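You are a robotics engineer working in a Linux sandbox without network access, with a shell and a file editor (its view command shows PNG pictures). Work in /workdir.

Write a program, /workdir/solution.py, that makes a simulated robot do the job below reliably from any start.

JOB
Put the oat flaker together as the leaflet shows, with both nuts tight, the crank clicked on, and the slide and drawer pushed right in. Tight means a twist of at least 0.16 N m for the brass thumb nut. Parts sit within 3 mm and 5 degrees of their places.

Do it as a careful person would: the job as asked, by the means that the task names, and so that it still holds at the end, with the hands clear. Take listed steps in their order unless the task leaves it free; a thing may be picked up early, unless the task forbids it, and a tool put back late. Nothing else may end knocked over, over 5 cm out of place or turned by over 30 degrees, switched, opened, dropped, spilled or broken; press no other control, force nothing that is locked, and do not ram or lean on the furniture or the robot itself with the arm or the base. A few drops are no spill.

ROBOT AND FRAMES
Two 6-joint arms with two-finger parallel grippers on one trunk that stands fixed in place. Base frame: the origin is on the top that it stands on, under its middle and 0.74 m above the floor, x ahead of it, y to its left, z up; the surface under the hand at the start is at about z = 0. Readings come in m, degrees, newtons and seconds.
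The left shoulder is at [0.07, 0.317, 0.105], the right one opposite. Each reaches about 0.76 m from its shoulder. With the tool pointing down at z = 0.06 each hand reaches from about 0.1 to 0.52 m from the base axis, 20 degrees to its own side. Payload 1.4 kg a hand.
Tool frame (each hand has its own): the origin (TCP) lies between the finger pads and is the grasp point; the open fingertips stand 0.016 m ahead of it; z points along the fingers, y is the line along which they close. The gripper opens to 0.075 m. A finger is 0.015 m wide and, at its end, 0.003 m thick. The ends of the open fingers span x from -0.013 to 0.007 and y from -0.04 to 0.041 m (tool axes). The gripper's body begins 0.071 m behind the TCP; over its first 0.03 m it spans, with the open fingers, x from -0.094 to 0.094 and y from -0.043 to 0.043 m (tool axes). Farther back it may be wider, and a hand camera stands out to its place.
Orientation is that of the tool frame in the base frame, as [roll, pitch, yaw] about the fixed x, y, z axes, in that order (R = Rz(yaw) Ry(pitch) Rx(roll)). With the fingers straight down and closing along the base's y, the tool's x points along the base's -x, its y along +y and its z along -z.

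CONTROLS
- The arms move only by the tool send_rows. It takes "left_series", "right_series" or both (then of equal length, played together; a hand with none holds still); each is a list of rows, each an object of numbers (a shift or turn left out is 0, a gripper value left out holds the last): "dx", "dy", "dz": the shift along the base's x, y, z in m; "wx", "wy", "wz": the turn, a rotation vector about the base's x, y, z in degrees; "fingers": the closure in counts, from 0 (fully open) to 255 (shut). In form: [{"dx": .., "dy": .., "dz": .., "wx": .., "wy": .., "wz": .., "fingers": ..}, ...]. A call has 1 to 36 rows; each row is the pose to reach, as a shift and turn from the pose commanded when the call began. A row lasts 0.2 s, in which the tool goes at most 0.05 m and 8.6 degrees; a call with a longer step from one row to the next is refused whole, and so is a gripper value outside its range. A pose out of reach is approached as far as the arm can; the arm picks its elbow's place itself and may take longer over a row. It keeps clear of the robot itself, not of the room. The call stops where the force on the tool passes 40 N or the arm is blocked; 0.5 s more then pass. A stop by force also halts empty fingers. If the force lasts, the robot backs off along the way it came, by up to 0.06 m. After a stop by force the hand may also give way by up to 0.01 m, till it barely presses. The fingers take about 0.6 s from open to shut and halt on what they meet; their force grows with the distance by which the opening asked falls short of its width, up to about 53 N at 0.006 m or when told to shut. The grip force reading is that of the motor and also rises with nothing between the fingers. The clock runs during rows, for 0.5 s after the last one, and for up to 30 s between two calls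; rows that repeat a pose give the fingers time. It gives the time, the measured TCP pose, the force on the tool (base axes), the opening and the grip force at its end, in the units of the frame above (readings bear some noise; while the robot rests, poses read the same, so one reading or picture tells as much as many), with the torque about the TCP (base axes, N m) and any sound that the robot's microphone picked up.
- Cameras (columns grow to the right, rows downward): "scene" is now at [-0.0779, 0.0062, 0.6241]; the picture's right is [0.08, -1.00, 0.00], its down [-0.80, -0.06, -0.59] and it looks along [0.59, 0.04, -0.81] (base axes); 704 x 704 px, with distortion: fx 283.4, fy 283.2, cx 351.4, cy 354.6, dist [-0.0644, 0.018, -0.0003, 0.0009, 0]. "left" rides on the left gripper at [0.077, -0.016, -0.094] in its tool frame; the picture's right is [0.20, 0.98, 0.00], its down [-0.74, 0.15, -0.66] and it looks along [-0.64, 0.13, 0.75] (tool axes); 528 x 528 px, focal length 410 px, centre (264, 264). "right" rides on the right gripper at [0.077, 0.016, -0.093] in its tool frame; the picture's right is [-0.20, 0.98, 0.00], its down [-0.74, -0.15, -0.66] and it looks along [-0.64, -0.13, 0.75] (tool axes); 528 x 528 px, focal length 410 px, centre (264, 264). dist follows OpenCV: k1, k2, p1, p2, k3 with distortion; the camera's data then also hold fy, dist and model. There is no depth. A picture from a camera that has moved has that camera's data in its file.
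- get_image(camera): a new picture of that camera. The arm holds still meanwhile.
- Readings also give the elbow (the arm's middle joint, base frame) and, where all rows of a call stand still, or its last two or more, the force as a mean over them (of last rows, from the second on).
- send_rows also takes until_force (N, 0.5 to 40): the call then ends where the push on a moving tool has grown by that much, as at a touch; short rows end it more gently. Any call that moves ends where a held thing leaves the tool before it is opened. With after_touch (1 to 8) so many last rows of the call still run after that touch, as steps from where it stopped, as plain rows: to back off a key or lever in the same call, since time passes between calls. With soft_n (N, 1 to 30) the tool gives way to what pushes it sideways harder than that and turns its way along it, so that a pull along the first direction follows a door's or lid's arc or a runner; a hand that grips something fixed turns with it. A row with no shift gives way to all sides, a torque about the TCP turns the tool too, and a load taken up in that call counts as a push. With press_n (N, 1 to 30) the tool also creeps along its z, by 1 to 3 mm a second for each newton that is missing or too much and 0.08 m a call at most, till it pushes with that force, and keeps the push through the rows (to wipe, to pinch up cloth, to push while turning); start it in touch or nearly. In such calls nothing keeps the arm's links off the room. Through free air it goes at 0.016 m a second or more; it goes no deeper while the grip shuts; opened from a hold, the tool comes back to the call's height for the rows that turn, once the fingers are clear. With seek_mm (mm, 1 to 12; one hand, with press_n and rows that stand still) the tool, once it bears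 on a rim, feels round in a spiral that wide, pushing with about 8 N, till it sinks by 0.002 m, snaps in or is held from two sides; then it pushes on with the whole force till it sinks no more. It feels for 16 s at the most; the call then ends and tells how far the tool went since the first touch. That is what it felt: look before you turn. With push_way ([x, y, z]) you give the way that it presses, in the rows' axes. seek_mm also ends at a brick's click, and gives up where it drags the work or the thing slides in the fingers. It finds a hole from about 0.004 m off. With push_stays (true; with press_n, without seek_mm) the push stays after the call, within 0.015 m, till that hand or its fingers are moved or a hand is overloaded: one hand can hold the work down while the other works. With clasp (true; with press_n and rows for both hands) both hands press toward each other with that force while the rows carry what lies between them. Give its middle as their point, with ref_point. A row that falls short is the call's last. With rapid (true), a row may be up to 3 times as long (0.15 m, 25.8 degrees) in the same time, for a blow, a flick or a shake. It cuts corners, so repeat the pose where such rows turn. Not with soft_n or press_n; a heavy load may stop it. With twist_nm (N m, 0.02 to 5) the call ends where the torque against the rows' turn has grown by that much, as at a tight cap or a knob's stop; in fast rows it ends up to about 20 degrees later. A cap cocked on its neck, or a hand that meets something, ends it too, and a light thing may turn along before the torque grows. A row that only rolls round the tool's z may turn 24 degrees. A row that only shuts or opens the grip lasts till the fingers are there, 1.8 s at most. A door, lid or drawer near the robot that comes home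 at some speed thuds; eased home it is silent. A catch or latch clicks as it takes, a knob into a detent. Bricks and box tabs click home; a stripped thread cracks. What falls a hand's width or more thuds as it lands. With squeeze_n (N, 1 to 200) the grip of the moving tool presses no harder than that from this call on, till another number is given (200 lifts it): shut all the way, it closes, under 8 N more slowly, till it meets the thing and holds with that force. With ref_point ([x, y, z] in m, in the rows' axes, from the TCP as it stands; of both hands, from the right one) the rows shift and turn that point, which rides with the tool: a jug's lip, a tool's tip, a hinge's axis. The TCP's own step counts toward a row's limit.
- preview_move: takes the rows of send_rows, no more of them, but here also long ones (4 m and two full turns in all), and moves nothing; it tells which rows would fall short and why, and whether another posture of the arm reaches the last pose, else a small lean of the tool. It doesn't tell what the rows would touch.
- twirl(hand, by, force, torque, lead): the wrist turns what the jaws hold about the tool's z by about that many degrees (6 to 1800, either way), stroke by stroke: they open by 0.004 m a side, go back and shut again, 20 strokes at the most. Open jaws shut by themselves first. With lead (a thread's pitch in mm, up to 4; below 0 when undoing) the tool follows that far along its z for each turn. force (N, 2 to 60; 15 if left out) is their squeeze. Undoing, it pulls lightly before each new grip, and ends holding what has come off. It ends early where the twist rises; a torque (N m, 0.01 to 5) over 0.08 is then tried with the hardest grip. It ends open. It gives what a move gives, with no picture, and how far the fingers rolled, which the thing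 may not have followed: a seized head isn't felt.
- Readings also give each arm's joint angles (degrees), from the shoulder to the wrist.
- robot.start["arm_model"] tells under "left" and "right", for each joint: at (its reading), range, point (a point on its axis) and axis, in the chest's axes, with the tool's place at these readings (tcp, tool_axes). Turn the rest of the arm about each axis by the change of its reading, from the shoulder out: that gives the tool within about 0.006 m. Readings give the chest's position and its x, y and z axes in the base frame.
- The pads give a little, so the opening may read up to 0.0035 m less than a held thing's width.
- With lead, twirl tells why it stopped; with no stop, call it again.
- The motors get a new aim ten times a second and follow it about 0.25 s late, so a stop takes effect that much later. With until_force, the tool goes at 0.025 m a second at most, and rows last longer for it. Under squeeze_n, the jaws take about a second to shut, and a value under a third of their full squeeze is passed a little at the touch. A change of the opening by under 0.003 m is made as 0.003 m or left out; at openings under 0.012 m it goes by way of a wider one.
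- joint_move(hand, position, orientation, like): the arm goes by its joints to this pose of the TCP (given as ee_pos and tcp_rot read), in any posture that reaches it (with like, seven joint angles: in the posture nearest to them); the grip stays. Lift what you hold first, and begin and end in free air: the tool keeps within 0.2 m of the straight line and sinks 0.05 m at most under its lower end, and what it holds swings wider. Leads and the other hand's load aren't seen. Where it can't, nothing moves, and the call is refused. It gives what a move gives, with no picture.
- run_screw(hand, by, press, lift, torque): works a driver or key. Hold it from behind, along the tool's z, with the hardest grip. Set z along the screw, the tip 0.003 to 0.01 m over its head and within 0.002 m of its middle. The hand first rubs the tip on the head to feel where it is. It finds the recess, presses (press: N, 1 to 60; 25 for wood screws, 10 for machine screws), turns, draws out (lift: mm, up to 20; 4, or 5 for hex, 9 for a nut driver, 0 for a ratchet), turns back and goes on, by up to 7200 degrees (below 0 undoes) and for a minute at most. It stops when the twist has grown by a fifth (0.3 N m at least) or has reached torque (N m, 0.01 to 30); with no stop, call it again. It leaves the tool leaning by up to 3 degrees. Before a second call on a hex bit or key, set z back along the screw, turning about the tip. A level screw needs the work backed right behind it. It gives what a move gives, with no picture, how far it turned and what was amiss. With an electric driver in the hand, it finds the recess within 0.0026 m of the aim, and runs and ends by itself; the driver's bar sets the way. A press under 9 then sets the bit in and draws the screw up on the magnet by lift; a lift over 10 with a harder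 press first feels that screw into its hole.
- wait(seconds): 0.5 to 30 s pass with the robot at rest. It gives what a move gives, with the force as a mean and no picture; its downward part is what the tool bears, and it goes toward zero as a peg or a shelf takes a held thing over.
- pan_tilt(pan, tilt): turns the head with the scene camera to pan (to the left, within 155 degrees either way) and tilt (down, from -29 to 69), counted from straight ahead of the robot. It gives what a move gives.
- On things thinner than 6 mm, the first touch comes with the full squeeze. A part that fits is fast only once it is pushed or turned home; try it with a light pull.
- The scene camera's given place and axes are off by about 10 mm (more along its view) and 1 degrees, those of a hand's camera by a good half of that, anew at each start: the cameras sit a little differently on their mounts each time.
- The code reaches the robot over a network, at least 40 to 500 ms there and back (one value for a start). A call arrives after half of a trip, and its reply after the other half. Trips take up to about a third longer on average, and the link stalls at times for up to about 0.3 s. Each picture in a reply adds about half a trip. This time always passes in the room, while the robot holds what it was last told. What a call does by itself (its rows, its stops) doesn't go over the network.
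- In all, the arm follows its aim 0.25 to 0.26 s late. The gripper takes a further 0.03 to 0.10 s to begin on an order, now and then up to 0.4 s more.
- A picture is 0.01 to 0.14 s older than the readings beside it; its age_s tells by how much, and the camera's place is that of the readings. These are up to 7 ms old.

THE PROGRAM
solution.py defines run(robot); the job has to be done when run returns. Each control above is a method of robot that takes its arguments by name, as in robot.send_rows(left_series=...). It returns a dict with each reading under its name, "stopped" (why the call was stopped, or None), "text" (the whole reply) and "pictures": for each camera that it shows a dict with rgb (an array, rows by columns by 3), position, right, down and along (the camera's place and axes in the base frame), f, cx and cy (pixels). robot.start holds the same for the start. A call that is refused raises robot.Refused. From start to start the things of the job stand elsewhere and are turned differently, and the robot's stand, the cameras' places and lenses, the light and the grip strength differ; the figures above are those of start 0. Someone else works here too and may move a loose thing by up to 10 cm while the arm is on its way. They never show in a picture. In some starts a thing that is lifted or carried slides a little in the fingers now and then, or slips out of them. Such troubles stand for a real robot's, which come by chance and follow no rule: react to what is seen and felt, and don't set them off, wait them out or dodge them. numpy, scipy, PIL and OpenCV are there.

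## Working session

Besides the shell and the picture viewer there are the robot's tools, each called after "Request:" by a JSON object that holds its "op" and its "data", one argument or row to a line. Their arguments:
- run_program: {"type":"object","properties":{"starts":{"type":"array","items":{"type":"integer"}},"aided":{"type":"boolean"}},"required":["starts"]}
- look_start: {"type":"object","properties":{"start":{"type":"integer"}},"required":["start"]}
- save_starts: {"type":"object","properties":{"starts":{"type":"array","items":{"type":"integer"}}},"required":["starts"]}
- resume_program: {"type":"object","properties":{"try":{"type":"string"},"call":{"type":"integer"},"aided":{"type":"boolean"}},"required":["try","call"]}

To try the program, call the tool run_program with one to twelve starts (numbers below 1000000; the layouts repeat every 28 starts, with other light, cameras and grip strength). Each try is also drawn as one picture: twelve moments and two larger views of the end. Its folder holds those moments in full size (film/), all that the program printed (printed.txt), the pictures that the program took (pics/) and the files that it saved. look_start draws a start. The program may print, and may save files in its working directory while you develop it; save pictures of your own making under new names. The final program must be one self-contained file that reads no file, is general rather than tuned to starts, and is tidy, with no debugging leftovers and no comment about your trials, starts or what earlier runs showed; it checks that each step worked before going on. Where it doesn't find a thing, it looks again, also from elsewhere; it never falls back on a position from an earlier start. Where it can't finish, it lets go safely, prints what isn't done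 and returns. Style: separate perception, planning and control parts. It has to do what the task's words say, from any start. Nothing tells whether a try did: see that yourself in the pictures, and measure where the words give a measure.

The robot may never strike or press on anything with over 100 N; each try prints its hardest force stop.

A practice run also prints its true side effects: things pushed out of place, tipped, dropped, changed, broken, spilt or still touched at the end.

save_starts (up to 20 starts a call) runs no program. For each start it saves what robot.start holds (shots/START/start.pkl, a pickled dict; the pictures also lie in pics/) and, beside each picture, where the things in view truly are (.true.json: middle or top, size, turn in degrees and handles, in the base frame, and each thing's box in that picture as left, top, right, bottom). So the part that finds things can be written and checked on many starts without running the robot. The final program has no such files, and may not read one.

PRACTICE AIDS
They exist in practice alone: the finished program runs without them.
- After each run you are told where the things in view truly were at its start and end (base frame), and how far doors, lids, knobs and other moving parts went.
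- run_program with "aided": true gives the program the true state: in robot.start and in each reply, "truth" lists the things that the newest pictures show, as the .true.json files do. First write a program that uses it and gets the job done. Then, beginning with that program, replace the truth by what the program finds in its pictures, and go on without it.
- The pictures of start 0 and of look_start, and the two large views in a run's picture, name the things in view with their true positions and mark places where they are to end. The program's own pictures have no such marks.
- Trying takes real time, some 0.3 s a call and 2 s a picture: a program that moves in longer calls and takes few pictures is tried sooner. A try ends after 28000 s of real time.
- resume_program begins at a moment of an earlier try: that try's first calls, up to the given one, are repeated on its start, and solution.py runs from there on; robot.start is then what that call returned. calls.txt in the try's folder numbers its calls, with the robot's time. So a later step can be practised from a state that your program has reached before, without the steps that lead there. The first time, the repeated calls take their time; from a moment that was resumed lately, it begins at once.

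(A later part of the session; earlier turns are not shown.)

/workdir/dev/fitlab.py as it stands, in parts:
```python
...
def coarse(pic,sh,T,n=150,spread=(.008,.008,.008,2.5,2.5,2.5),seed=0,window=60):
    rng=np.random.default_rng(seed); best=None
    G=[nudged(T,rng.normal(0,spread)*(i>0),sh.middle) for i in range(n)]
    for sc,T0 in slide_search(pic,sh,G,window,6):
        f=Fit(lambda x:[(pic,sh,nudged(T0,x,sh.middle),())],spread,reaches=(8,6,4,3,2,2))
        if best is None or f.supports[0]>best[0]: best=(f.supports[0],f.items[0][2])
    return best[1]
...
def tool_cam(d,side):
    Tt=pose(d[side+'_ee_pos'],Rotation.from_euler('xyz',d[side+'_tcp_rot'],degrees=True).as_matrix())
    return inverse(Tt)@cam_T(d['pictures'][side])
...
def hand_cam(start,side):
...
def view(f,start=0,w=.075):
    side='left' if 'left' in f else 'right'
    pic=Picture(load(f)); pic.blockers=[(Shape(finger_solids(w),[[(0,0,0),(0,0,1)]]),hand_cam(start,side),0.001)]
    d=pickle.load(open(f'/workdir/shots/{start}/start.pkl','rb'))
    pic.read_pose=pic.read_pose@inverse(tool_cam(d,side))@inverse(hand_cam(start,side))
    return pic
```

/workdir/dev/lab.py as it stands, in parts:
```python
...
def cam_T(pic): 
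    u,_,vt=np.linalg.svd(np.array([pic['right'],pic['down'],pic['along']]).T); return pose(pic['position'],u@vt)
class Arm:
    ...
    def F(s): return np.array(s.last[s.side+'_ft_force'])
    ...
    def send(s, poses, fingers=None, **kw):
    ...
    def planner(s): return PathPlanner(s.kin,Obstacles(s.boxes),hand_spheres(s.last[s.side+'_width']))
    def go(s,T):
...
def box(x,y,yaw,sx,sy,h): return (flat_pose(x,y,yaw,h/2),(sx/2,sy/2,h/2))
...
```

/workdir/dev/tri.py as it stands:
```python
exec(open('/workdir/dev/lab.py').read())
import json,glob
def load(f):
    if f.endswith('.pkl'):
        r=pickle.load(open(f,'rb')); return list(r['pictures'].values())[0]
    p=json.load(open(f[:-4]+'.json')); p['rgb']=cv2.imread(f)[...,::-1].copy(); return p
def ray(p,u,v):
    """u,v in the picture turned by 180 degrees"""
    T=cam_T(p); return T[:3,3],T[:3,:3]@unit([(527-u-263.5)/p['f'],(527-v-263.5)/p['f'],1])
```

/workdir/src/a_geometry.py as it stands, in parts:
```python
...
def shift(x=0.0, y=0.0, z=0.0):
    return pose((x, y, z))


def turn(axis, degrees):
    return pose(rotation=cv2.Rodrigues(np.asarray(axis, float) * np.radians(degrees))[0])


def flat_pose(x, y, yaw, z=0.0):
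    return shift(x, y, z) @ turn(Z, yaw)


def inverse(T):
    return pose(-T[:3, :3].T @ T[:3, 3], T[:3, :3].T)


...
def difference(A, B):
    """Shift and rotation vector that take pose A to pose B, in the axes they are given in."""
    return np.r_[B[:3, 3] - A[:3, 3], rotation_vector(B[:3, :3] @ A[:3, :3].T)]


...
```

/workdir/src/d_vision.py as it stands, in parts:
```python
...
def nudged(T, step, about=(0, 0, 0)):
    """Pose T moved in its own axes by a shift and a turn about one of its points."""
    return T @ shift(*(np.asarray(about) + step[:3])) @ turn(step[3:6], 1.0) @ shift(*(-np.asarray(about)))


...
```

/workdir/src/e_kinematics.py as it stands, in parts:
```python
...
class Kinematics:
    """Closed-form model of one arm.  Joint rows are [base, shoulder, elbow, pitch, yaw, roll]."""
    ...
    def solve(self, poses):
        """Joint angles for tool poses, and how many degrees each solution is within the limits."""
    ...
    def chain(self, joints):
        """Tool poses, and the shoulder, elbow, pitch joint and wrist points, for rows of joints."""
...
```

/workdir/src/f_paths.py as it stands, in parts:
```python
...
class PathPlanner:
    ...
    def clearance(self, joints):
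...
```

View /workdir/view/a.png

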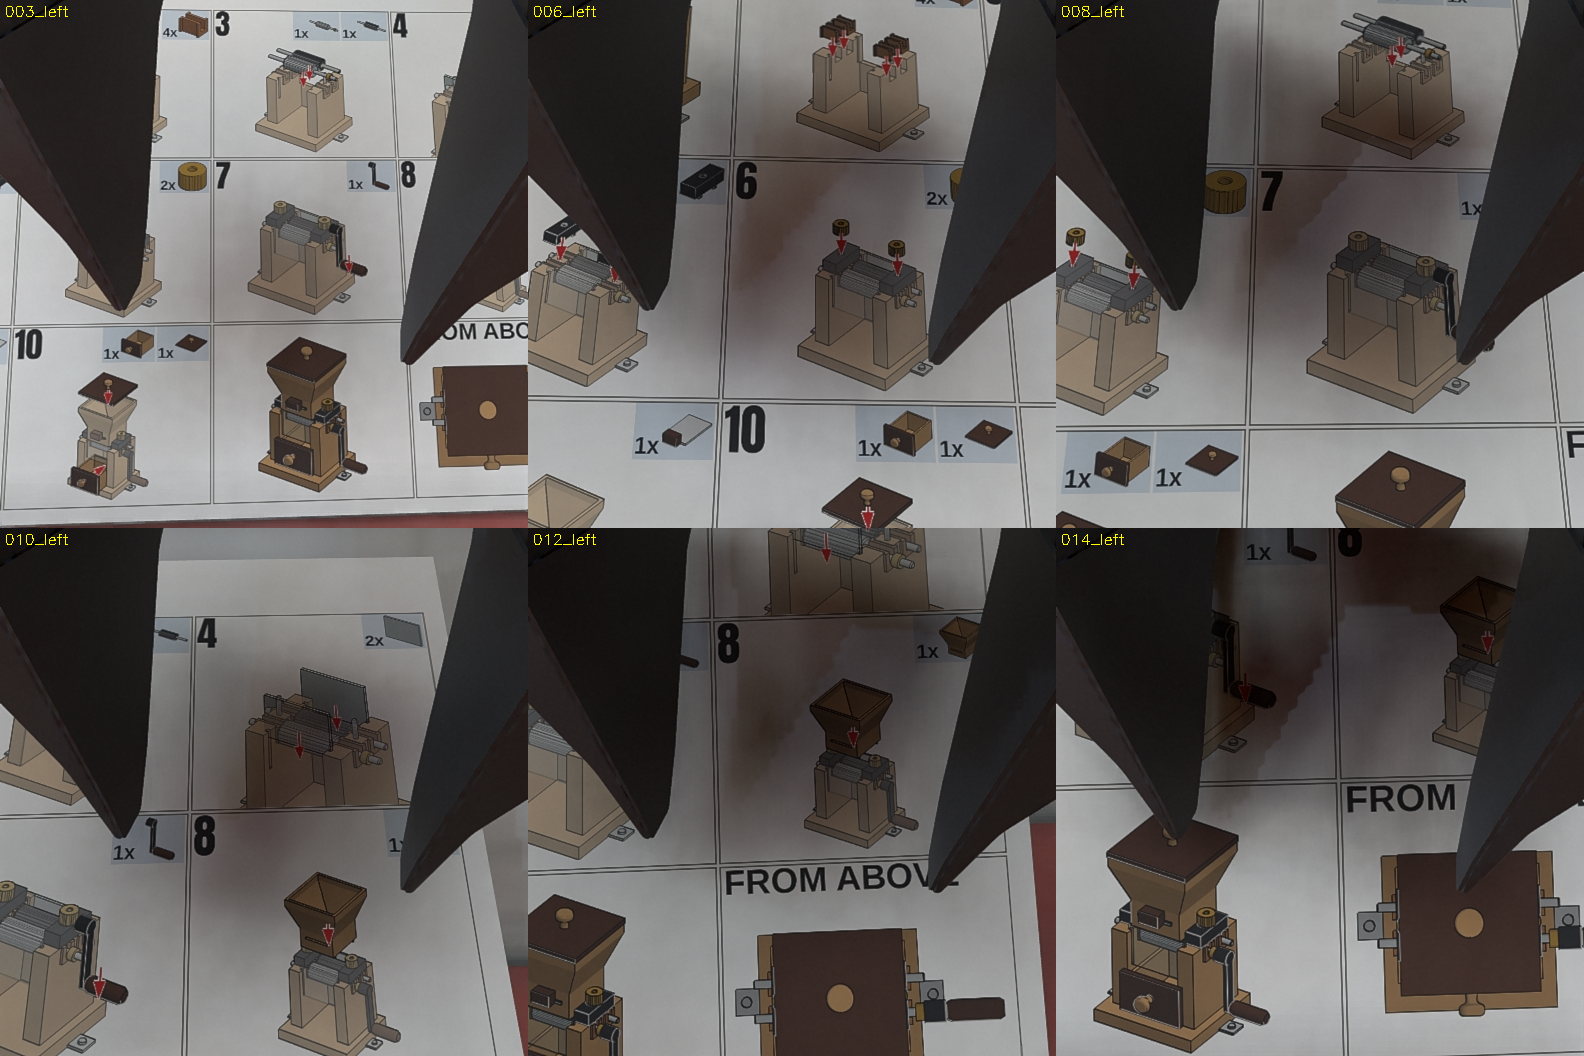

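View /workdir/view/b.png

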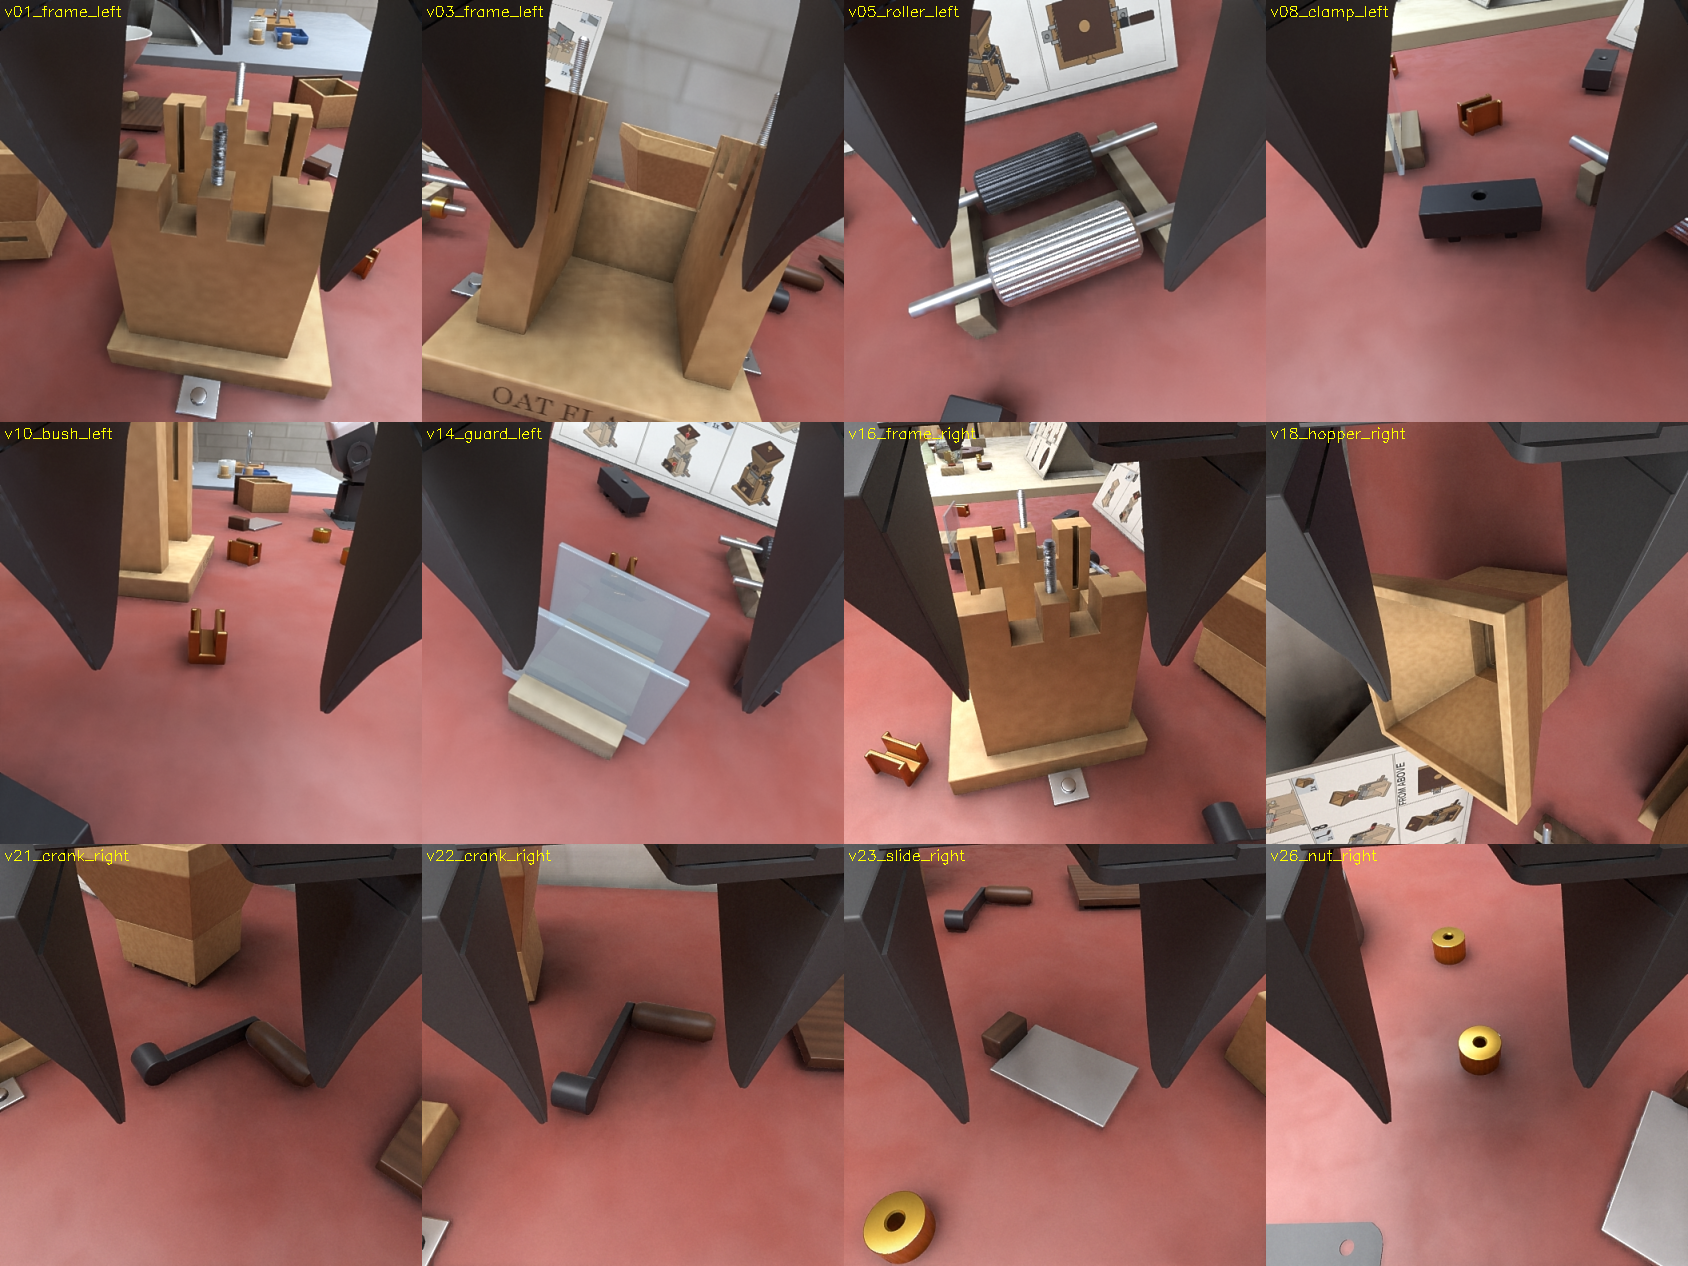

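```bash
cd /workdir; python3 -c "
import pickle
f=pickle.load(open('dev/frames.pkl','rb')); print(type(f), f[0] if not isinstance(f,dict) else list(f.items())[0])"; cat runs/007_start2/solution.py; head -60 runs/007_start2/printed.txt | cut -c1-160
```

```text
<class 'dict'> (0, array([[ 0.99995826,  0.00765138, -0.00499272,  0.35331567],
       [-0.00763065,  0.99996225,  0.00415678,  0.0429718 ],
       [ 0.00502434, -0.0041185 ,  0.9999789 , -0.00219544],
       [ 0.        ,  0.        ,  0.        ,  1.        ]]))
exec(open('/workdir/dev/lab.py').read())
def run(robot):
    L = Arm(robot, 'left'); R = Arm(robot, 'right'); L.boxes=R.boxes=[]
    for A,sg in ((L,1),(R,-1)):
        A.line(flat_pose(.25,.3*sg,0,.12)@turn(Y,15)@FINGERS_DOWN)
        for c in (0,50,100,150,200,255):
            r=A.send([A.cmd],fingers=c); print(c,r[A.side+'_width'],r[A.side+'_finger_force'],r['t']); A.snap('w%d'%round(r[A.side+'_width']*1e4))
        A.send([A.cmd],fingers=0)
    A=L
    T0=flat_pose(.36,.09,0,.19)@turn(Y,-30)@FINGERS_DOWN
    A.line(lifted(A.cmd,.06)@turn(Y,-40)); A.line(T0)
    print('err',difference(A.cmd,A.T)*[1e3,1e3,1e3,1,1,1],A.F)
    for ax in range(3):
        for st in [1]*5+[-1]*10+[1]*5:
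            d=np.zeros(3); d[ax]=st*.002
            A.send([shift(*d)@A.cmd])
            print(ax,np.round(difference(T0,A.cmd)[:3]*1e3,1),np.round(difference(T0,A.T)*[1e3,1e3,1e3,1,1,1],1),A.F,np.round(A.q,1))
0 0.075 0.0 2.2
50 0.06 0.1 3.5
100 0.046 0.1 4.7
150 0.031 0.1 5.9
200 0.0161 0.1 7.1
255 0.0 42.7 8.3
0 0.075 0.1 12.1
50 0.06 0.2 13.3
100 0.046 0.1 14.5
150 0.031 0.1 15.8
200 0.0161 0.0 17.0
255 0.0 42.4 18.2
err [-3.      5.3    -0.5    -0.1732  0.0002 -0.2   ] [-2.4  3.5 -3.9]
0 [2. 0. 0.] [ 0.   2.9 -0.8 -0.2  0.  -0.2] [-0.8  1.9 -1.4] [-39.    6.9  84.2  64.6  71.9 -34.9]
0 [4. 0. 0.] [ 1.2  3.2 -0.6 -0.2  0.  -0.1] [-2.   1.9 -1.7] [-38.8   7.   83.9  64.7  71.9 -34.8]
0 [6. 0. 0.] [ 3.7  1.5 -0.6 -0.2 -0.1 -0. ] [-1.8  2.  -2.5] [-38.8   7.7  83.2  64.7  71.8 -34.9]
0 [8. 0. 0.] [ 6.   0.6 -0.8 -0.3 -0.1 -0.1] [-3.7  2.5 -2.3] [-38.7   8.1  82.8  64.6  71.9 -34.7]
0 [10.  0.  0.] [ 6.4  1.3 -1.4 -0.1 -0.   0. ] [-1.5  1.1 -0.9] [-38.6   8.2  82.7  64.7  71.9 -34.7]
0 [8. 0. 0.] [ 6.4  0.8 -0.3 -0.2 -0.1 -0. ] [-0.9  1.5 -1.1] [-38.6   8.2  82.5  64.8  71.9 -34.7]
0 [6. 0. 0.] [ 6.   0.  -0.4 -0.2 -0.1 -0.1] [-0.7  0.2 -0.2] [-38.8   8.3  82.5  64.8  71.9 -34.8]
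0 [4. 0. 0.] [ 5.6 -0.5 -0.3 -0.2 -0.1 -0.2] [ 1.1 -0.5 -0.3] [-38.9   8.3  82.5  64.8  71.9 -34.8]
0 [2. 0. 0.] [ 4.8 -1.6 -0.4 -0.3 -0.1 -0.2] [ 1.6 -0.6  0.5] [-39.1   8.3  82.5  64.8  71.8 -35. ]
0 [0. 0. 0.] [ 3.3 -0.9 -0.8 -0.1  0.  -0.1] [ 3.4 -1.6  2.3] [-39.2   8.1  82.8  64.9  71.7 -35.1]
0 [-2.  0.  0.] [ 0.8 -0.3 -1.4  0.   0.2 -0.2] [ 1.8 -1.6  1.7] [-39.3   7.7  83.3  65.1  71.7 -35.2]
0 [-4.  0.  0.] [-2.  -1.1 -1.5 -0.1  0.1 -0.2] [ 4.  -1.5  1.7] [-39.8   7.2  83.9  64.9  71.6 -35.6]
0 [-6.  0.  0.] [-3.9 -2.1 -0.9 -0.1  0.1 -0.2] [ 2.1 -1.9  1.1] [-40.1   7.1  83.8  65.2  71.4 -35.9]
0 [-8.  0.  0.] [-5.7 -2.4 -1.6 -0.1  0.1 -0.2] [ 2.  -1.6  1.3] [-40.3   6.8  84.3  65.1  71.3 -36.2]
0 [-10.   0.   0.] [-8.1 -1.5 -1.6 -0.1  0.1 -0.2] [ 1.9 -0.2  0.8] [-40.5   6.3  84.9  65.1  71.3 -36.3]
0 [-8.  0.  0.] [-7.4 -0.8 -1.8 -0.1  0.2 -0.1] [-0.7  0.  -1.8] [-40.3   6.4  84.8  65.1  71.4 -36.2]
0 [-6.  0.  0.] [-7.  -0.2 -1.5  0.   0.2  0. ] [-1.4  0.4 -1.5] [-40.2   6.5  84.7  65.3  71.3 -36.3]
0 [-4.  0.  0.] [-6.   1.1 -1.7  0.1  0.2 -0.1] [-2.2  1.3 -2.6] [-40.    6.5  84.7  65.1  71.3 -35.9]
0 [-2.  0.  0.] [-5.1  1.1 -1.   0.   0.1  0. ] [-1.8  1.2 -1.1] [-39.9   6.5  84.5  65.1  71.4 -35.9]
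0 [0. 0. 0.] [-4.2  1.8 -1.4  0.2  0.1 -0. ] [-1.6  1.7 -1.3] [-39.7   6.6  84.5  65.1  71.3 -35.7]
1 [0. 2. 0.] [-2.9  2.1 -0.2  0.1 -0.1  0.1] [-0.3 -0.6  0.6] [-39.6   6.7  84.2  65.1  71.3 -35.6]
1 [0. 4. 0.] [-1.6  3.9 -0.1  0.2 -0.1  0.1] [-0.4 -1.   0.9] [-39.2   6.7  84.2  65.1  71.3 -35.3]
1 [0. 6. 0.] [-0.6  5.6  0.1  0.3 -0.1  0.2] [ 0.8 -2.3  2.2] [-38.9   6.6  84.2  65.1  71.4 -35. ]
1 [0. 8. 0.] [-0.2  7.7 -1.2  0.4  0.1  0.1] [ 1.8 -2.2  1.5] [-38.6   6.6  84.5  65.   71.5 -34.7]
1 [ 0. 10.  0.] [ 0.6  9.3 -1.8  0.5  0.2  0.2] [ 1.6 -2.8  2.1] [-38.3   6.6  84.6  64.9  71.6 -34.4]
1 [0. 8. 0.] [ 0.3  8.9 -1.9  0.5  0.2  0.1] [0.3 0.1 0.4] [-38.4   6.6  84.7  64.9  71.6 -34.4]
1 [0. 6. 0.] [-0.2  7.5 -1.9  0.5  0.2 -0. ] [ 0.1  1.2 -0.4] [-38.6   6.7  84.5  64.9  71.6 -34.6]
1 [0. 4. 0.] [-0.6  7.  -1.9  0.4  0.2 -0.1] [-0.7  1.6 -1.6] [-38.7   6.6  84.6  64.9  71.6 -34.6]
1 [0. 2. 0.] [-1.2  5.5 -1.5  0.3  0.2 -0.1] [ 0.   0.7 -0.6] [-38.9   6.7  84.4  65.   71.6 -34.8]
1 [0. 0. 0.] [-0.4  2.7 -0.7  0.1 -0.  -0.1] [-0.9  1.3 -1.1] [-39.2   7.   84.   64.9  71.6 -35. ]
1 [ 0. -2.  0.] [-0.1 -0.2 -0.8 -0.1  0.  -0.2] [-1.4  1.7 -2.1] [-39.5   7.4  83.6  64.9  71.6 -35.3]
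1 [ 0. -4.  0.] [-0.7 -3.7 -0.9 -0.2  0.  -0.3] [-3.4  3.3 -3.5] [-39.9   7.7  83.2  65.   71.5 -35.7]
1 [ 0. -6.  0.] [-1.2 -5.  -0.3 -0.2 -0.1 -0.3] [-3.1  3.2 -3.4] [-40.2   7.8  83.   65.2  71.4 -35.9]
1 [ 0. -8.  0.] [-1.1 -6.4 -0.3 -0.3  0.  -0.2] [ 0.2  2.7 -1.3] [-40.3   8.1  82.6  65.3  71.4 -36.2]
1 [  0. -10.   0.] [-0.7 -8.6  0.  -0.3 -0.1 -0.3] [-1.1  1.9 -2. ] [-40.6   8.4  82.2  65.4  71.2 -36.4]
1 [ 0. -8.  0.] [-0.8 -8.2  0.  -0.3  0.  -0.2] [-0.8  1.  -0.6] [-40.5   8.5  82.1  65.5  71.3 -36.5]
1 [ 0. -6.  0.] [-0.7 -7.6 -0.1 -0.3 -0.  -0.1] [ 0.2  0.2 -0.2] [-40.5   8.4  82.2  65.5  71.3 -36.5]
1 [ 0. -4.  0.] [ 0.  -6.9  0.  -0.2 -0.  -0. ] [ 0.7 -1.2  0.4] [-40.3   8.5  82.1  65.6  71.2 -36.4]
1 [ 0. -2.  0.] [ 0.9 -4.  -1.3  0.1  0.1  0. ] [ 1.7 -2.4  1.9] [-39.9   8.3  82.5  65.4  71.3 -36. ]
1 [0. 0. 0.] [ 1.3 -2.6 -0.9  0.2  0.1 -0. ] [ 0.6 -1.7  1.7] [-39.7   8.3  82.5  65.4  71.3 -35.7]
2 [0. 0. 2.] [ 0.6 -1.5 -1.   0.3  0.2  0.1] [ 2.  -2.2  0.3] [-39.7   8.2  82.6  65.7  71.2 -35.7]
2 [0. 0. 4.] [ 0.2 -1.  -1.1  0.4  0.3  0. ] [ 0.2  0.6 -0.8] [-39.7   8.1  82.6  65.8  71.2 -35.7]
2 [0. 0. 6.] [-0.4 -0.7  0.8  0.4  0.4 -0.1] [-0.2  0.1 -0.9] [-39.7   8.1  82.2  66.3  71.3 -35.6]
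2 [0. 0. 8.] [ 0.  -0.5  3.8  0.3  0.2 -0. ] [-2.8  0.7 -3.2] [-39.6   8.1  81.5  66.7  71.3 -35.6]
2 [ 0.  0. 10.] [-0.4 -0.8  7.4  0.3  0.1 -0.1] [ 0.8 -0.2  0.8] [-39.7   8.2  80.6  67.4  71.3 -35.6]
2 [0. 0. 8.] [-0.9 -0.8  6.4  0.3  0.2 -0.1] [ 2.8 -1.8  3. ] [-39.7   8.2  80.9  67.3  71.3 -35.6]
2 [0. 0. 6.] [-0.7 -0.8  5.9  0.3  0.2 -0. ] [ 2.1 -1.4  0.6] [-39.7   8.2  81.   67.3  71.2 -35.7]
```

```bash
cd /workdir; cat > dev/calrun.py <<'EOF'
exec(open('/workdir/dev/lab.py').read())
import time, os, json, glob
def run(robot):
    start=int(os.getcwd().split('start')[-1]); F=pickle.load(open('/workdir/dev/frames.pkl','rb'))[start%28]
    fx,fy=F[:2,3]
    boxes=[box(fx,fy,0,.14,.16,.165),box(.70,.37,0,.2,.45,.28),box(.7,-.45,0,.2,.2,.1),box(.35,0.,0,.7,1.4,.07),box(0,0,0,.1,.1,.7),box(.9,0,0,.2,3,1)]
    for t in robot.start['truth'] if isinstance(robot.start['truth'],list) else robot.start['truth']['things']:
        if t['name']=='oat hopper': boxes.append(box(*t['centre'][:2],t['yaw'],.13,.13,.12))
    rng=np.random.default_rng(start)
    pickle.dump(robot.start,open('start.pkl','wb'))
    for side,sg in (('left',1),('right',-1)):
        A=Arm(robot,side); A.boxes=boxes; n=0
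        def snap(name):
            t0=time.time(); r=A.snap(name); pickle.dump((A.last,A.cmd),open(f'r{Arm.n:02d}.pkl','wb'))
        while n<22:
            az=-sg*rng.uniform(-10,135); el=rng.uniform(5,65); ro=rng.uniform(-60,60)+180*0; dist=rng.uniform(.17,.33)
            W=shift(fx,fy,.09)@turn(Z,az)@turn(Y,90+el)@turn(Z,90+ro)@shift(z=-dist)
            T=W@inverse(A.cam); q,m=A.kin.solve(T)
            if m[0]<3 or A.planner().clearance(q)[0]<.035: continue
            t0=time.time()
            if not A.go(T): continue
            t1=time.time(); snap('cal'); n+=1
            if n==1: print('times',t1-t0,time.time()-t1)
            if n==22:
                for d in ((.008,0,0),(-.008,0,0),(-.008,0,0),(.008,0,0),(0,.008,0),(0,-.008,0),(0,-.008,0),(0,.008,0)):
                    A.send([shift(*d)@A.cmd]); snap('small')
                for d in ((3,0,0),(-3,0,0),(0,3,0),(0,-3,0),(0,0,3),(0,0,-3)):
                    A.send([A.cmd@turn(d,1)]); snap('small')
        A.go(flat_pose(.12,.58*sg,70*sg,.2)@turn(Y,-30)@FINGERS_DOWN)
EOF
echo "exec(open('/workdir/dev/calrun.py').read())" > solution.py
```

```text
(no output)
```

Request:
{"op": "run_program", "data": {
  "starts": [1,2,3],
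  "aided": true
}}

```text
start 1: the program ran to its end; ended at 166 s after 146 calls; force stops 0; side effects: none; picture: runs/008_start1/film.png
truly, at the start (base frame, m): bronze bush middle [0.482, -0.019, 0.011], turned -1.0 degrees; bronze bush middle [0.478, 0.14, 0.011], turned -65.0 degrees; bronze bush middle [0.494, 0.08, 0.011], turned 53.0 degrees; bronze bush middle [0.23, 0.149, 0.011], turned 110.0 degrees; long roller middle [0.443, 0.306, 0.024], turned 172.0 degrees; short roller middle [0.506, 0.304, 0.024], turned -8.0 degrees; clear guard middle [0.272, 0.337, 0.035], turned -120.0 degrees; bearing clamp middle [0.295, 0.553, 0.012], turned 78.0 degrees; clear guard middle [0.313, 0.312, 0.035], turned -120.0 degrees; oat hopper middle [0.602, -0.169, 0.056], turned -155.0 degrees; feed slide middle [0.305, -0.265, 0.009], turned 64.0 degrees; hopper lid middle [0.469, -0.355, 0.02], turned 15.0 degrees; flake drawer middle [0.291, -0.402, 0.029], turned -6.0 degrees; brass thumb nut middle [0.198, 0.009, 0.008], turned 67.0 degrees; brass thumb nut middle [0.157, -0.102, 0.008], turned -155.0 degrees; flaker crank middle [0.43, -0.092, 0.01], turned -8.0 degrees
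truly, at the end (base frame, m): bronze bush middle [0.482, -0.019, 0.011], turned -1.0 degrees; bronze bush middle [0.478, 0.14, 0.011], turned -65.0 degrees; bronze bush middle [0.494, 0.08, 0.011], turned 53.0 degrees; bronze bush middle [0.23, 0.149, 0.011], turned 110.0 degrees; long roller middle [0.443, 0.306, 0.024], turned 172.0 degrees; short roller middle [0.506, 0.304, 0.024], turned -8.0 degrees; clear guard middle [0.272, 0.337, 0.035], turned -120.0 degrees; clear guard middle [0.313, 0.312, 0.035], turned -120.0 degrees; bearing clamp middle [0.369, 0.574, 0.012], turned 157.0 degrees; oat hopper middle [0.602, -0.169, 0.056], turned -155.0 degrees; feed slide middle [0.305, -0.265, 0.009], turned 64.0 degrees; hopper lid middle [0.469, -0.355, 0.02], turned 15.0 degrees; flake drawer middle [0.291, -0.402, 0.029], turned -6.0 degrees; brass thumb nut middle [0.198, 0.009, 0.008], turned 67.0 degrees; brass thumb nut middle [0.157, -0.102, 0.008], turned -155.0 degrees; flaker crank middle [0.43, -0.092, 0.01], turned -8.0 degrees
times 2.643726348876953 0.4744844436645508
times 1.86197829246521 0.4603855609893799

start 2: the program ran to its end; ended at 156 s after 146 calls; force stops 0; side effects: none; picture: runs/008_start2/film.png
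truly, at the start (base frame, m): bronze bush middle [0.253, 0.35, 0.011], turned 179.0 degrees; bronze bush middle [0.375, 0.101, 0.011], turned 162.0 degrees; bronze bush middle [0.543, -0.052, 0.011], turned 138.0 degrees; bronze bush middle [0.332, 0.191, 0.011], turned -159.0 degrees; long roller middle [0.447, 0.164, 0.024], turned -175.0 degrees; short roller middle [0.509, 0.175, 0.024], turned 5.0 degrees; clear guard middle [0.144, 0.173, 0.035], turned -67.0 degrees; bearing clamp middle [0.472, 0.325, 0.012], turned -74.0 degrees; clear guard middle [0.189, 0.191, 0.035], turned -67.0 degrees; bearing clamp middle [0.398, 0.438, 0.012], turned 29.0 degrees; oat hopper middle [0.548, -0.17, 0.056], turned 90.0 degrees; feed slide middle [0.223, -0.275, 0.009], turned 95.0 degrees; hopper lid middle [0.524, -0.327, 0.02], turned -76.0 degrees; flake drawer middle [0.387, -0.501, 0.029], turned 70.0 degrees; brass thumb nut middle [0.212, -0.052, 0.008], turned -133.0 degrees; brass thumb nut middle [0.232, -0.185, 0.008], turned 75.0 degrees
truly, at the end (base frame, m): bronze bush middle [0.253, 0.35, 0.011], turned 179.0 degrees; bronze bush middle [0.375, 0.101, 0.011], turned 162.0 degrees; bronze bush middle [0.543, -0.052, 0.011], turned 138.0 degrees; bronze bush middle [0.332, 0.191, 0.011], turned -159.0 degrees; long roller middle [0.447, 0.164, 0.024], turned -175.0 degrees; short roller middle [0.509, 0.175, 0.024], turned 5.0 degrees; clear guard middle [0.144, 0.173, 0.035], turned -67.0 degrees; bearing clamp middle [0.472, 0.325, 0.012], turned -74.0 degrees; clear guard middle [0.189, 0.191, 0.035], turned -67.0 degrees; bearing clamp middle [0.398, 0.438, 0.012], turned 29.0 degrees; oat hopper middle [0.548, -0.17, 0.056], turned 90.0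 degrees; feed slide middle [0.223, -0.275, 0.009], turned 95.0 degrees; hopper lid middle [0.524, -0.327, 0.02], turned -76.0 degrees; flake drawer middle [0.387, -0.501, 0.029], turned 70.0 degrees; brass thumb nut middle [0.212, -0.052, 0.008], turned -133.0 degrees; brass thumb nut middle [0.232, -0.185, 0.008], turned 75.0 degrees
times 2.1230521202087402 0.48654890060424805
times 2.2918906211853027 0.5496938228607178

start 3: the program ran to its end; ended at 150 s after 146 calls; force stops 0; side effects: none; picture: runs/008_start3/film.png
truly, at the start (base frame, m): bronze bush middle [0.231, 0.101, 0.011], turned 2.0 degrees; bronze bush middle [0.238, 0.043, 0.011], turned 104.0 degrees; bronze bush middle [0.496, 0.362, 0.011], turned -56.0 degrees; bronze bush middle [0.27, 0.147, 0.011], turned -83.0 degrees; long roller middle [0.429, 0.231, 0.024], turned 160.0 degrees; short roller middle [0.49, 0.216, 0.024], turned -20.0 degrees; clear guard middle [0.249, 0.31, 0.035], turned -68.0 degrees; bearing clamp middle [0.289, 0.431, 0.012], turned -130.0 degrees; clear guard middle [0.293, 0.328, 0.035], turned -68.0 degrees; bearing clamp middle [0.248, 0.22, 0.012], turned 113.0 degrees; oat hopper middle [0.507, -0.072, 0.056], turned -128.0 degrees; feed slide middle [0.276, -0.275, 0.009], turned 111.0 degrees; hopper lid middle [0.505, -0.328, 0.02], turned -69.0 degrees; flake drawer middle [0.285, -0.456, 0.029], turned 150.0 degrees; brass thumb nut middle [0.18, -0.137, 0.008], turned -107.0 degrees; brass thumb nut middle [0.102, -0.177, 0.008], turned -73.0 degrees
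truly, at the end (base frame, m): bronze bush middle [0.231, 0.101, 0.011], turned 2.0 degrees; bronze bush middle [0.238, 0.043, 0.011], turned 104.0 degrees; bronze bush middle [0.496, 0.362, 0.011], turned -56.0 degrees; bronze bush middle [0.27, 0.147, 0.011], turned -83.0 degrees; long roller middle [0.429, 0.231, 0.024], turned 160.0 degrees; short roller middle [0.49, 0.216, 0.024], turned -20.0 degrees; clear guard middle [0.249, 0.31, 0.035], turned -68.0 degrees; bearing clamp middle [0.289, 0.431, 0.012], turned -130.0 degrees; clear guard middle [0.293, 0.328, 0.035], turned -68.0 degrees; bearing clamp middle [0.248, 0.22, 0.012], turned 113.0 degrees; oat hopper middle [0.507, -0.072, 0.056], turned -128.0 degrees; feed slide middle [0.276, -0.275, 0.009], turned 111.0 degrees; hopper lid middle [0.505, -0.328, 0.02], turned -69.0 degrees; flake drawer middle [0.285, -0.456, 0.029], turned 150.0 degrees; brass thumb nut middle [0.18, -0.137, 0.008], turned -107.0 degrees; brass thumb nut middle [0.102, -0.177, 0.008], turned -73.0 degrees
times 1.7416248321533203 0.528653621673584
times 2.357679843902588 0.43703150749206543
```

```bash
cd /workdir; ls -la --time-style=full-iso runs/008_start{1,2,3}/{start.pkl,r72.pkl,film.png} | awk '{print $7,$9}'; cat > /tmp/calfit.py <<'EOF'
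exec(open('/workdir/dev/fitlab.py').read())
import sys,time
for start in map(int,sys.argv[1:]):
    D=f'/workdir/runs/008_start{start}'; st=pickle.load(open(D+'/start.pkl','rb'))
    F=pickle.load(open('/workdir/dev/frames.pkl','rb'))[start]; out=[]; ims=[]
    for f in sorted(glob.glob(D+'/v*.pkl')):
        side='left' if 'left' in f else 'right'; n=int(f.split('/v')[-1][:2])
        pic=view(f,start); last,cmd=pickle.load(open(f'{D}/r{n:02d}.pkl','rb'))
        T0=inverse(pic.read_pose)@F
        if 'small' in f: T0=inverse(pic.read_pose)@prevF
        T=coarse(pic,FRAME,T0,n=60 if 'cal' in f else 5,window=70)
        ft=Fit(lambda x:[(pic,FRAME,nudged(T,x,FRAME.middle),())],[.01]*3+[4]*3,reaches=(3,2,2))
        T=ft.items[0][2]; prevF=pic.read_pose@T
        out.append(dict(side=side,n=n,small='small' in f,T=T,cov=ft.covariance,sup=ft.supports[0],read=cam_T(load(f))@inverse(tool_cam(st,side)),hc=hand_cam(start,side),last={k:v for k,v in last.items() if k!='truth'},cmd=cmd))
    print(start,np.round([o['sup'] for o in out],2))
    pickle.dump(out,open(f'/workdir/dev/cal{start}.pkl','wb'))
EOF
(OMP_NUM_THREADS=1 python3 /tmp/calfit.py 1 3 & OMP_NUM_THREADS=1 python3 /tmp/calfit.py 2; wait)
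```

```text
00:00:00.000000000 runs/008_start1/film.png
20:48:30.814108668 runs/008_start1/r72.pkl
20:46:35.900795312 runs/008_start1/start.pkl
00:00:00.000000000 runs/008_start2/film.png
20:48:25.624607677 runs/008_start2/r72.pkl
20:46:35.688795304 runs/008_start2/start.pkl
00:00:00.000000000 runs/008_start3/film.png
20:48:22.081929738 runs/008_start3/r72.pkl
20:46:36.952795350 runs/008_start3/start.pkl
2 [0.8  0.81 0.82 0.79 0.77 0.81 0.76 0.77 0.77 0.75 0.76 0.81 0.77 0.73 0.75 0.81 0.8  0.77 0.82 0.83 0.76 0.76 0.73 0.75 0.75 0.76 0.76 0.76 0.75 0.77 0.75
 0.75 0.77 0.76 0.75 0.76 0.85 0.85 0.87 0.86 0.88 0.83 0.85 0.87 0.88 0.87 0.86 0.87 0.85 0.87 0.86 0.87 0.86 0.85 0.85 0.86 0.88 0.85 0.84 0.84 0.85 0.85
 0.84 0.85 0.85 0.85 0.84 0.84 0.86 0.84 0.85 0.84]
1 [0.87 0.83 0.81 0.81 0.83 0.87 0.81 0.79 0.82 0.84 0.83 0.81 0.82 0.81 0.83 0.83 0.84 0.81 0.82 0.84 0.79 0.82 0.81 0.82 0.82 0.81 0.81 0.83 0.82 0.82 0.83
 0.82 0.82 0.82 0.82 0.83 0.8  0.83 0.8  0.85 0.83 0.86 0.83 0.81 0.84 0.81 0.84 0.86 0.85 0.82 0.83 0.81 0.81 0.86 0.82 0.84 0.82 0.81 0.81 0.82 0.83 0.83
 0.83 0.83 0.82 0.81 0.83 0.82 0.83 0.82 0.83 0.82]
3 [0.77 0.75 0.74 0.71 0.76 0.75 0.74 0.76 0.77 0.78 0.74 0.71 0.77 0.79 0.75 0.71 0.76 0.76 0.76 0.76 0.77 0.7  0.68 0.69 0.71 0.71 0.69 0.7  0.71 0.7  0.7
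 0.7  0.7  0.7  0.7  0.71 0.77 0.76 0.79 0.78 0.79 0.77 0.76 0.78 0.77 0.75 0.78 0.8  0.78 0.8  0.8  0.79 0.79 0.77 0.78 0.78 0.79 0.8  0.79 0.8  0.8  0.8
 0.8  0.81 0.8  0.8  0.8  0.8  0.81 0.8  0.8  0.81]
```

```bash
cd /workdir; cat > /tmp/cal2.py <<'EOF'
exec(open('/workdir/dev/fitlab.py').read())
from scipy.optimize import least_squares
def torques(kin,q):
    # gravity torque at each joint, rough masses
    def U(q):
        T,l=kin.chain(q); hand=T[:,:3,3]+T[:,:3,:3]@[-0.03,0,-0.11]
        return 9.8*(1.2*(l[:,0,2]+l[:,1,2])/2+0.9*(l[:,1,2]+l[:,2,2])/2+0.45*l[:,2,2]+0.4*l[:,3,2]+0.9*hand[:,2])
    return np.stack([-(U(q+d*.01)-U(q))/np.radians(.01) for d in np.eye(6)],1)
def load_(start):
    O=pickle.load(open(f'/workdir/dev/cal{start}.pkl','rb')); st=pickle.load(open(f'/workdir/runs/008_start{start}/start.pkl','rb'))
    K={s:Kinematics(st['arm_model'][s]) for s in ('left','right')}
    for o in O:
        o['q']=K[o['side']].solve(o['read'])[0][0]; o['tau']=torques(K[o['side']],o['q'][None])[0]; o['TF']=inverse(o['hc'])@o['T']
    return O,K
def fit(start,use,show=False):
    O,K=load_(start); F0=pickle.load(open('/workdir/dev/frames.pkl','rb'))[start]
    sp=dict(off=[2]*6,sag=[0,1,1,2,2,2],base=[.005]*3+[1]*3,tool=[.002]*3+[.5]*3,scale=[.02]*6,len=[.003]*2)
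    S=np.concatenate([np.array(sp[k],float)*(k in use) for k in sp]); n=len(S)
    def res(x,raw=False):
        F=flat_pose(F0[0,3]+x[0]*.01,F0[1,3]+x[1]*.01,x[2]); R=[]
        for i,s in enumerate(K):
            p=x[3+i*n:3+(i+1)*n]*S; oo=[o for o in O if o['side']==s and (raw or not o['small'])]
            q=np.array([o['q'] for o in oo]); tau=np.array([o['tau'] for o in oo])
            k=K[s]; k.UPPER=Kinematics.UPPER+p[30]; k.FORE=Kinematics.FORE+p[31]
            T=k.chain(q+p[:6]+p[6:12]*tau+p[24:30]*(q-q.mean(0)))[0]
            B=shift(*k.base)@nudged(np.eye(4),p[12:18])@shift(*-k.base)
            for t,o in zip(T,oo): R.append(difference(nudged(B@t,p[18:24]),F@inverse(o['TF']))*[1e3,1e3,1e3,1,1,1])
        R=np.array(R)
        return R if raw else np.r_[(R/[1,1,1,.3,.3,.3]).ravel(),x*np.r_[.3,.3,.3,np.ones(2*n)]]
    x=least_squares(res,np.zeros(3+2*n),max_nfev=6).x; R=res(x,True); cal=np.array([not o['small'] for o in O])
    print(start,use,'rms',np.round(R[cal].std(0),2))
    if show:
        print(' frame',x[:3]*[10,10,1])
        for i in range(2):
            p=x[3+i*n:3+(i+1)*n]*S; print(' off',p[:6].round(2),'sag',p[6:12].round(2),'base',(p[12:18]*[1e3,1e3,1e3,1,1,1]).round(1),'tool',(p[18:24]*[1e3,1e3,1e3,1,1,1]).round(1),'sc',p[24:30].round(3),p[30:])
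    return O,R,x
if __name__=='__main__':
  for start in (1,2,3):
    for use in (['off'],['off','sag'],['off','sag','tool'],['off','sag','tool','base'],['off','sag','tool','base','scale','len']): O,R,x=fit(start,use,len(use) in(3,6))
  print(np.round(R[20:36],1))
EOF
OMP_NUM_THREADS=1 python3 /tmp/cal2.py
```

```text
1 ['off'] rms [1.21 0.99 1.06 0.21 0.16 0.16]
1 ['off', 'sag'] rms [1.02 0.81 0.9  0.22 0.13 0.15]
1 ['off', 'sag', 'tool'] rms [0.45 0.49 0.55 0.08 0.07 0.15]
 frame [ -4.8457 -10.3896   1.073 ]
 off [ 1.44 -0.13  0.64  1.28  0.63  0.88] sag [ 0.   -0.    0.05  0.18  0.01  0.64] base [-0.  0. -0. -0. -0. -0.] tool [-2.7 -0.3  0.3 -0.3 -0.   0.1] sc [ 0.  0.  0.  0. -0.  0.] [0. 0.]
 off [ 1.35 -0.26 -0.24 -1.12  1.47  2.43] sag [-0.    0.04  0.01  0.56  0.69  0.41] base [ 0. -0.  0. -0.  0.  0.] tool [-1.  -0.6  0.7  0.1 -0.   0.2] sc [0. 0. 0. 0. 0. 0.] [0. 0.]
1 ['off', 'sag', 'tool', 'base'] rms [0.38 0.43 0.2  0.07 0.06 0.12]
1 ['off', 'sag', 'tool', 'base', 'scale', 'len'] rms [0.4  0.4  0.21 0.06 0.06 0.11]
 frame [ -7.2789 -11.4077   0.9847]
 off [ 0.97 -0.01  0.53  1.23  1.01  0.49] sag [-0.    0.01  0.07  0.22  0.5  -0.42] base [ 1.4  1.8 -0.5  0.4 -0.6  0.2] tool [-2.2 -0.8 -0.4 -0.2 -0.   0.1] sc [-0.005 -0.    -0.001  0.     0.001 -0.002] [-0.0001 -0.0002]
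 off [ 1.    0.13 -0.18 -1.17  1.18  2.6 ] sag [ 0.    0.    0.02  0.28  0.37 -0.16] base [-1.2 -1.5 -0.8 -0.2 -0.4  0.3] tool [-0.6 -0.4 -0.4  0.1 -0.1  0.2] sc [-0.007 -0.002 -0.005 -0.003 -0.004 -0.001] [ 0.0005 -0.0003]
2 ['off'] rms [0.86 0.6  0.66 0.21 0.13 0.15]
2 ['off', 'sag'] rms [0.68 0.52 0.55 0.12 0.12 0.13]
2 ['off', 'sag', 'tool'] rms [0.52 0.48 0.44 0.09 0.09 0.13]
 frame [-0.1655 -9.8494 -0.4249]
 off [-0.52 -0.62  1.2  -0.2  -0.62 -1.82] sag [-0.    0.05 -0.15  0.56  0.99 -0.12] base [-0. -0. -0.  0. -0.  0.] tool [-0.1 -0.9  0.4 -0.1 -0.  -0.1] sc [-0.  0. -0.  0. -0.  0.] [ 0. -0.]
 off [-1.25 -0.76  1.23  0.68 -1.35  0.76] sag [ 0.    0.06 -0.02  0.47  0.89  0.04] base [-0. -0. -0.  0. -0. -0.] tool [-0.4  0.5 -0.7  0.2  0.   0. ] sc [0. 0. 0. 0. 0. 0.] [0. 0.]
2 ['off', 'sag', 'tool', 'base'] rms [0.45 0.48 0.27 0.08 0.08 0.12]
2 ['off', 'sag', 'tool', 'base', 'scale', 'len'] rms [0.44 0.5  0.26 0.07 0.07 0.12]
 frame [-1.2747 -8.7893 -0.4526]
 off [-0.5  -0.15  0.08  0.31 -0.58 -1.91] sag [ 0.    0.03 -0.09  0.14  0.9  -0.17] base [-0.9  2.4 -1.5  0.1 -0.  -0.1] tool [-0.2 -1.  -0.  -0.1 -0.1 -0.1] sc [-0.003 -0.001 -0.001 -0.008  0.001  0.   ] [-0.0002 -0.0007]
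 off [-0.74 -0.04  0.36  0.81 -1.55  1.23] sag [-0.    0.06  0.04  0.48  0.45  0.16] base [ 0.9 -2.2 -1.3 -0.1 -0.6 -0.2] tool [-0.7  0.8 -0.1  0.1  0.   0. ] sc [-0.002 -0.003 -0.001  0.002 -0.005 -0.   ] [ 0.0003 -0.0005]
3 ['off'] rms [1.36 1.21 1.26 0.23 0.22 0.25]
3 ['off', 'sag'] rms [0.93 0.96 1.14 0.24 0.2  0.24]
3 ['off', 'sag', 'tool'] rms [0.59 0.67 0.89 0.13 0.17 0.21]
 frame [ 9.4154 -4.723   0.1289]
 off [ 0.8   0.53 -0.64 -0.25  1.16 -1.52] sag [ 0.   -0.01  0.05  0.5   0.48 -0.2 ] base [-0. -0.  0.  0. -0.  0.] tool [-2.5  1.1  1.1 -0.3  0.  -0.1] sc [ 0. -0.  0.  0.  0. -0.] [ 0. -0.]
 off [ 0.51  0.6  -0.38 -1.27  1.55 -0.56] sag [-0.   -0.02  0.03  0.13  0.37  0.73] base [ 0. -0.  0.  0.  0.  0.] tool [-1.3 -0.7 -0.2  0.2 -0.1  0. ] sc [0. 0. 0. 0. 0. 0.] [0. 0.]
3 ['off', 'sag', 'tool', 'base'] rms [0.47 0.59 0.29 0.1  0.13 0.14]
3 ['off', 'sag', 'tool', 'base', 'scale', 'len'] rms [0.46 0.59 0.29 0.1  0.13 0.14]
 frame [ 4.0197 -4.7404  0.1835]
 off [ 0.58  0.42  0.43 -0.5   1.66 -2.01] sag [-0.    0.01 -0.01  0.44  0.5   0.02] base [ 0.5  0.7 -0.6  0.4 -1.   0.1] tool [-1.7  0.6 -0.4 -0.1 -0.1 -0.2] sc [-0.002  0.001 -0.006 -0.004 -0.004 -0.001] [ 0.0003 -0.0003]
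 off [ 0.38  0.06 -0.15 -1.34  0.99 -0.34] sag [0.   0.07 0.07 0.14 0.91 0.39] base [-0.6 -0.6  0.3 -0.3 -0.7  0.1] tool [-1.  -0.4 -0.5  0.1 -0.   0. ] sc [-0.001 -0.003 -0.001 -0.002  0.001  0.   ] [ 0.     -0.0002]
[[-0.5 -1.2 -0.1 -0.1 -0.1 -0.2]
 [-0.3 -0.5  0.8  0.3  0.  -0. ]
 [-0.  -0.7  0.8  0.2  0.1 -0.1]
 [ 0.5  0.4  1.2  0.3  0.   0.1]
 [ 0.6  0.4  0.6  0.3  0.   0.2]
 [ 0.  -0.5  0.8  0.3  0.1 -0.1]
 [-0.4 -0.8  1.2  0.3  0.1 -0. ]
 [ 0.2  0.8  0.7  0.2  0.   0.2]
 [ 0.4  0.5  0.8  0.3  0.   0.2]
 [-0.5  0.3 -1.  -0.1 -0.  -0. ]
 [-0.4 -0.3  0.8  0.3  0.1  0. ]
 [-0.   0.4  0.7  0.2  0.   0.1]
 [ 0.3  0.7  0.7  0.2  0.1  0.2]
 [-0.3 -0.4  0.7  0.2  0.1 -0. ]
 [ 0.  -0.4  0.8  0.3  0.1 -0. ]
 [-0.2 -0.4  0.9  0.2  0.  -0.1]]
```

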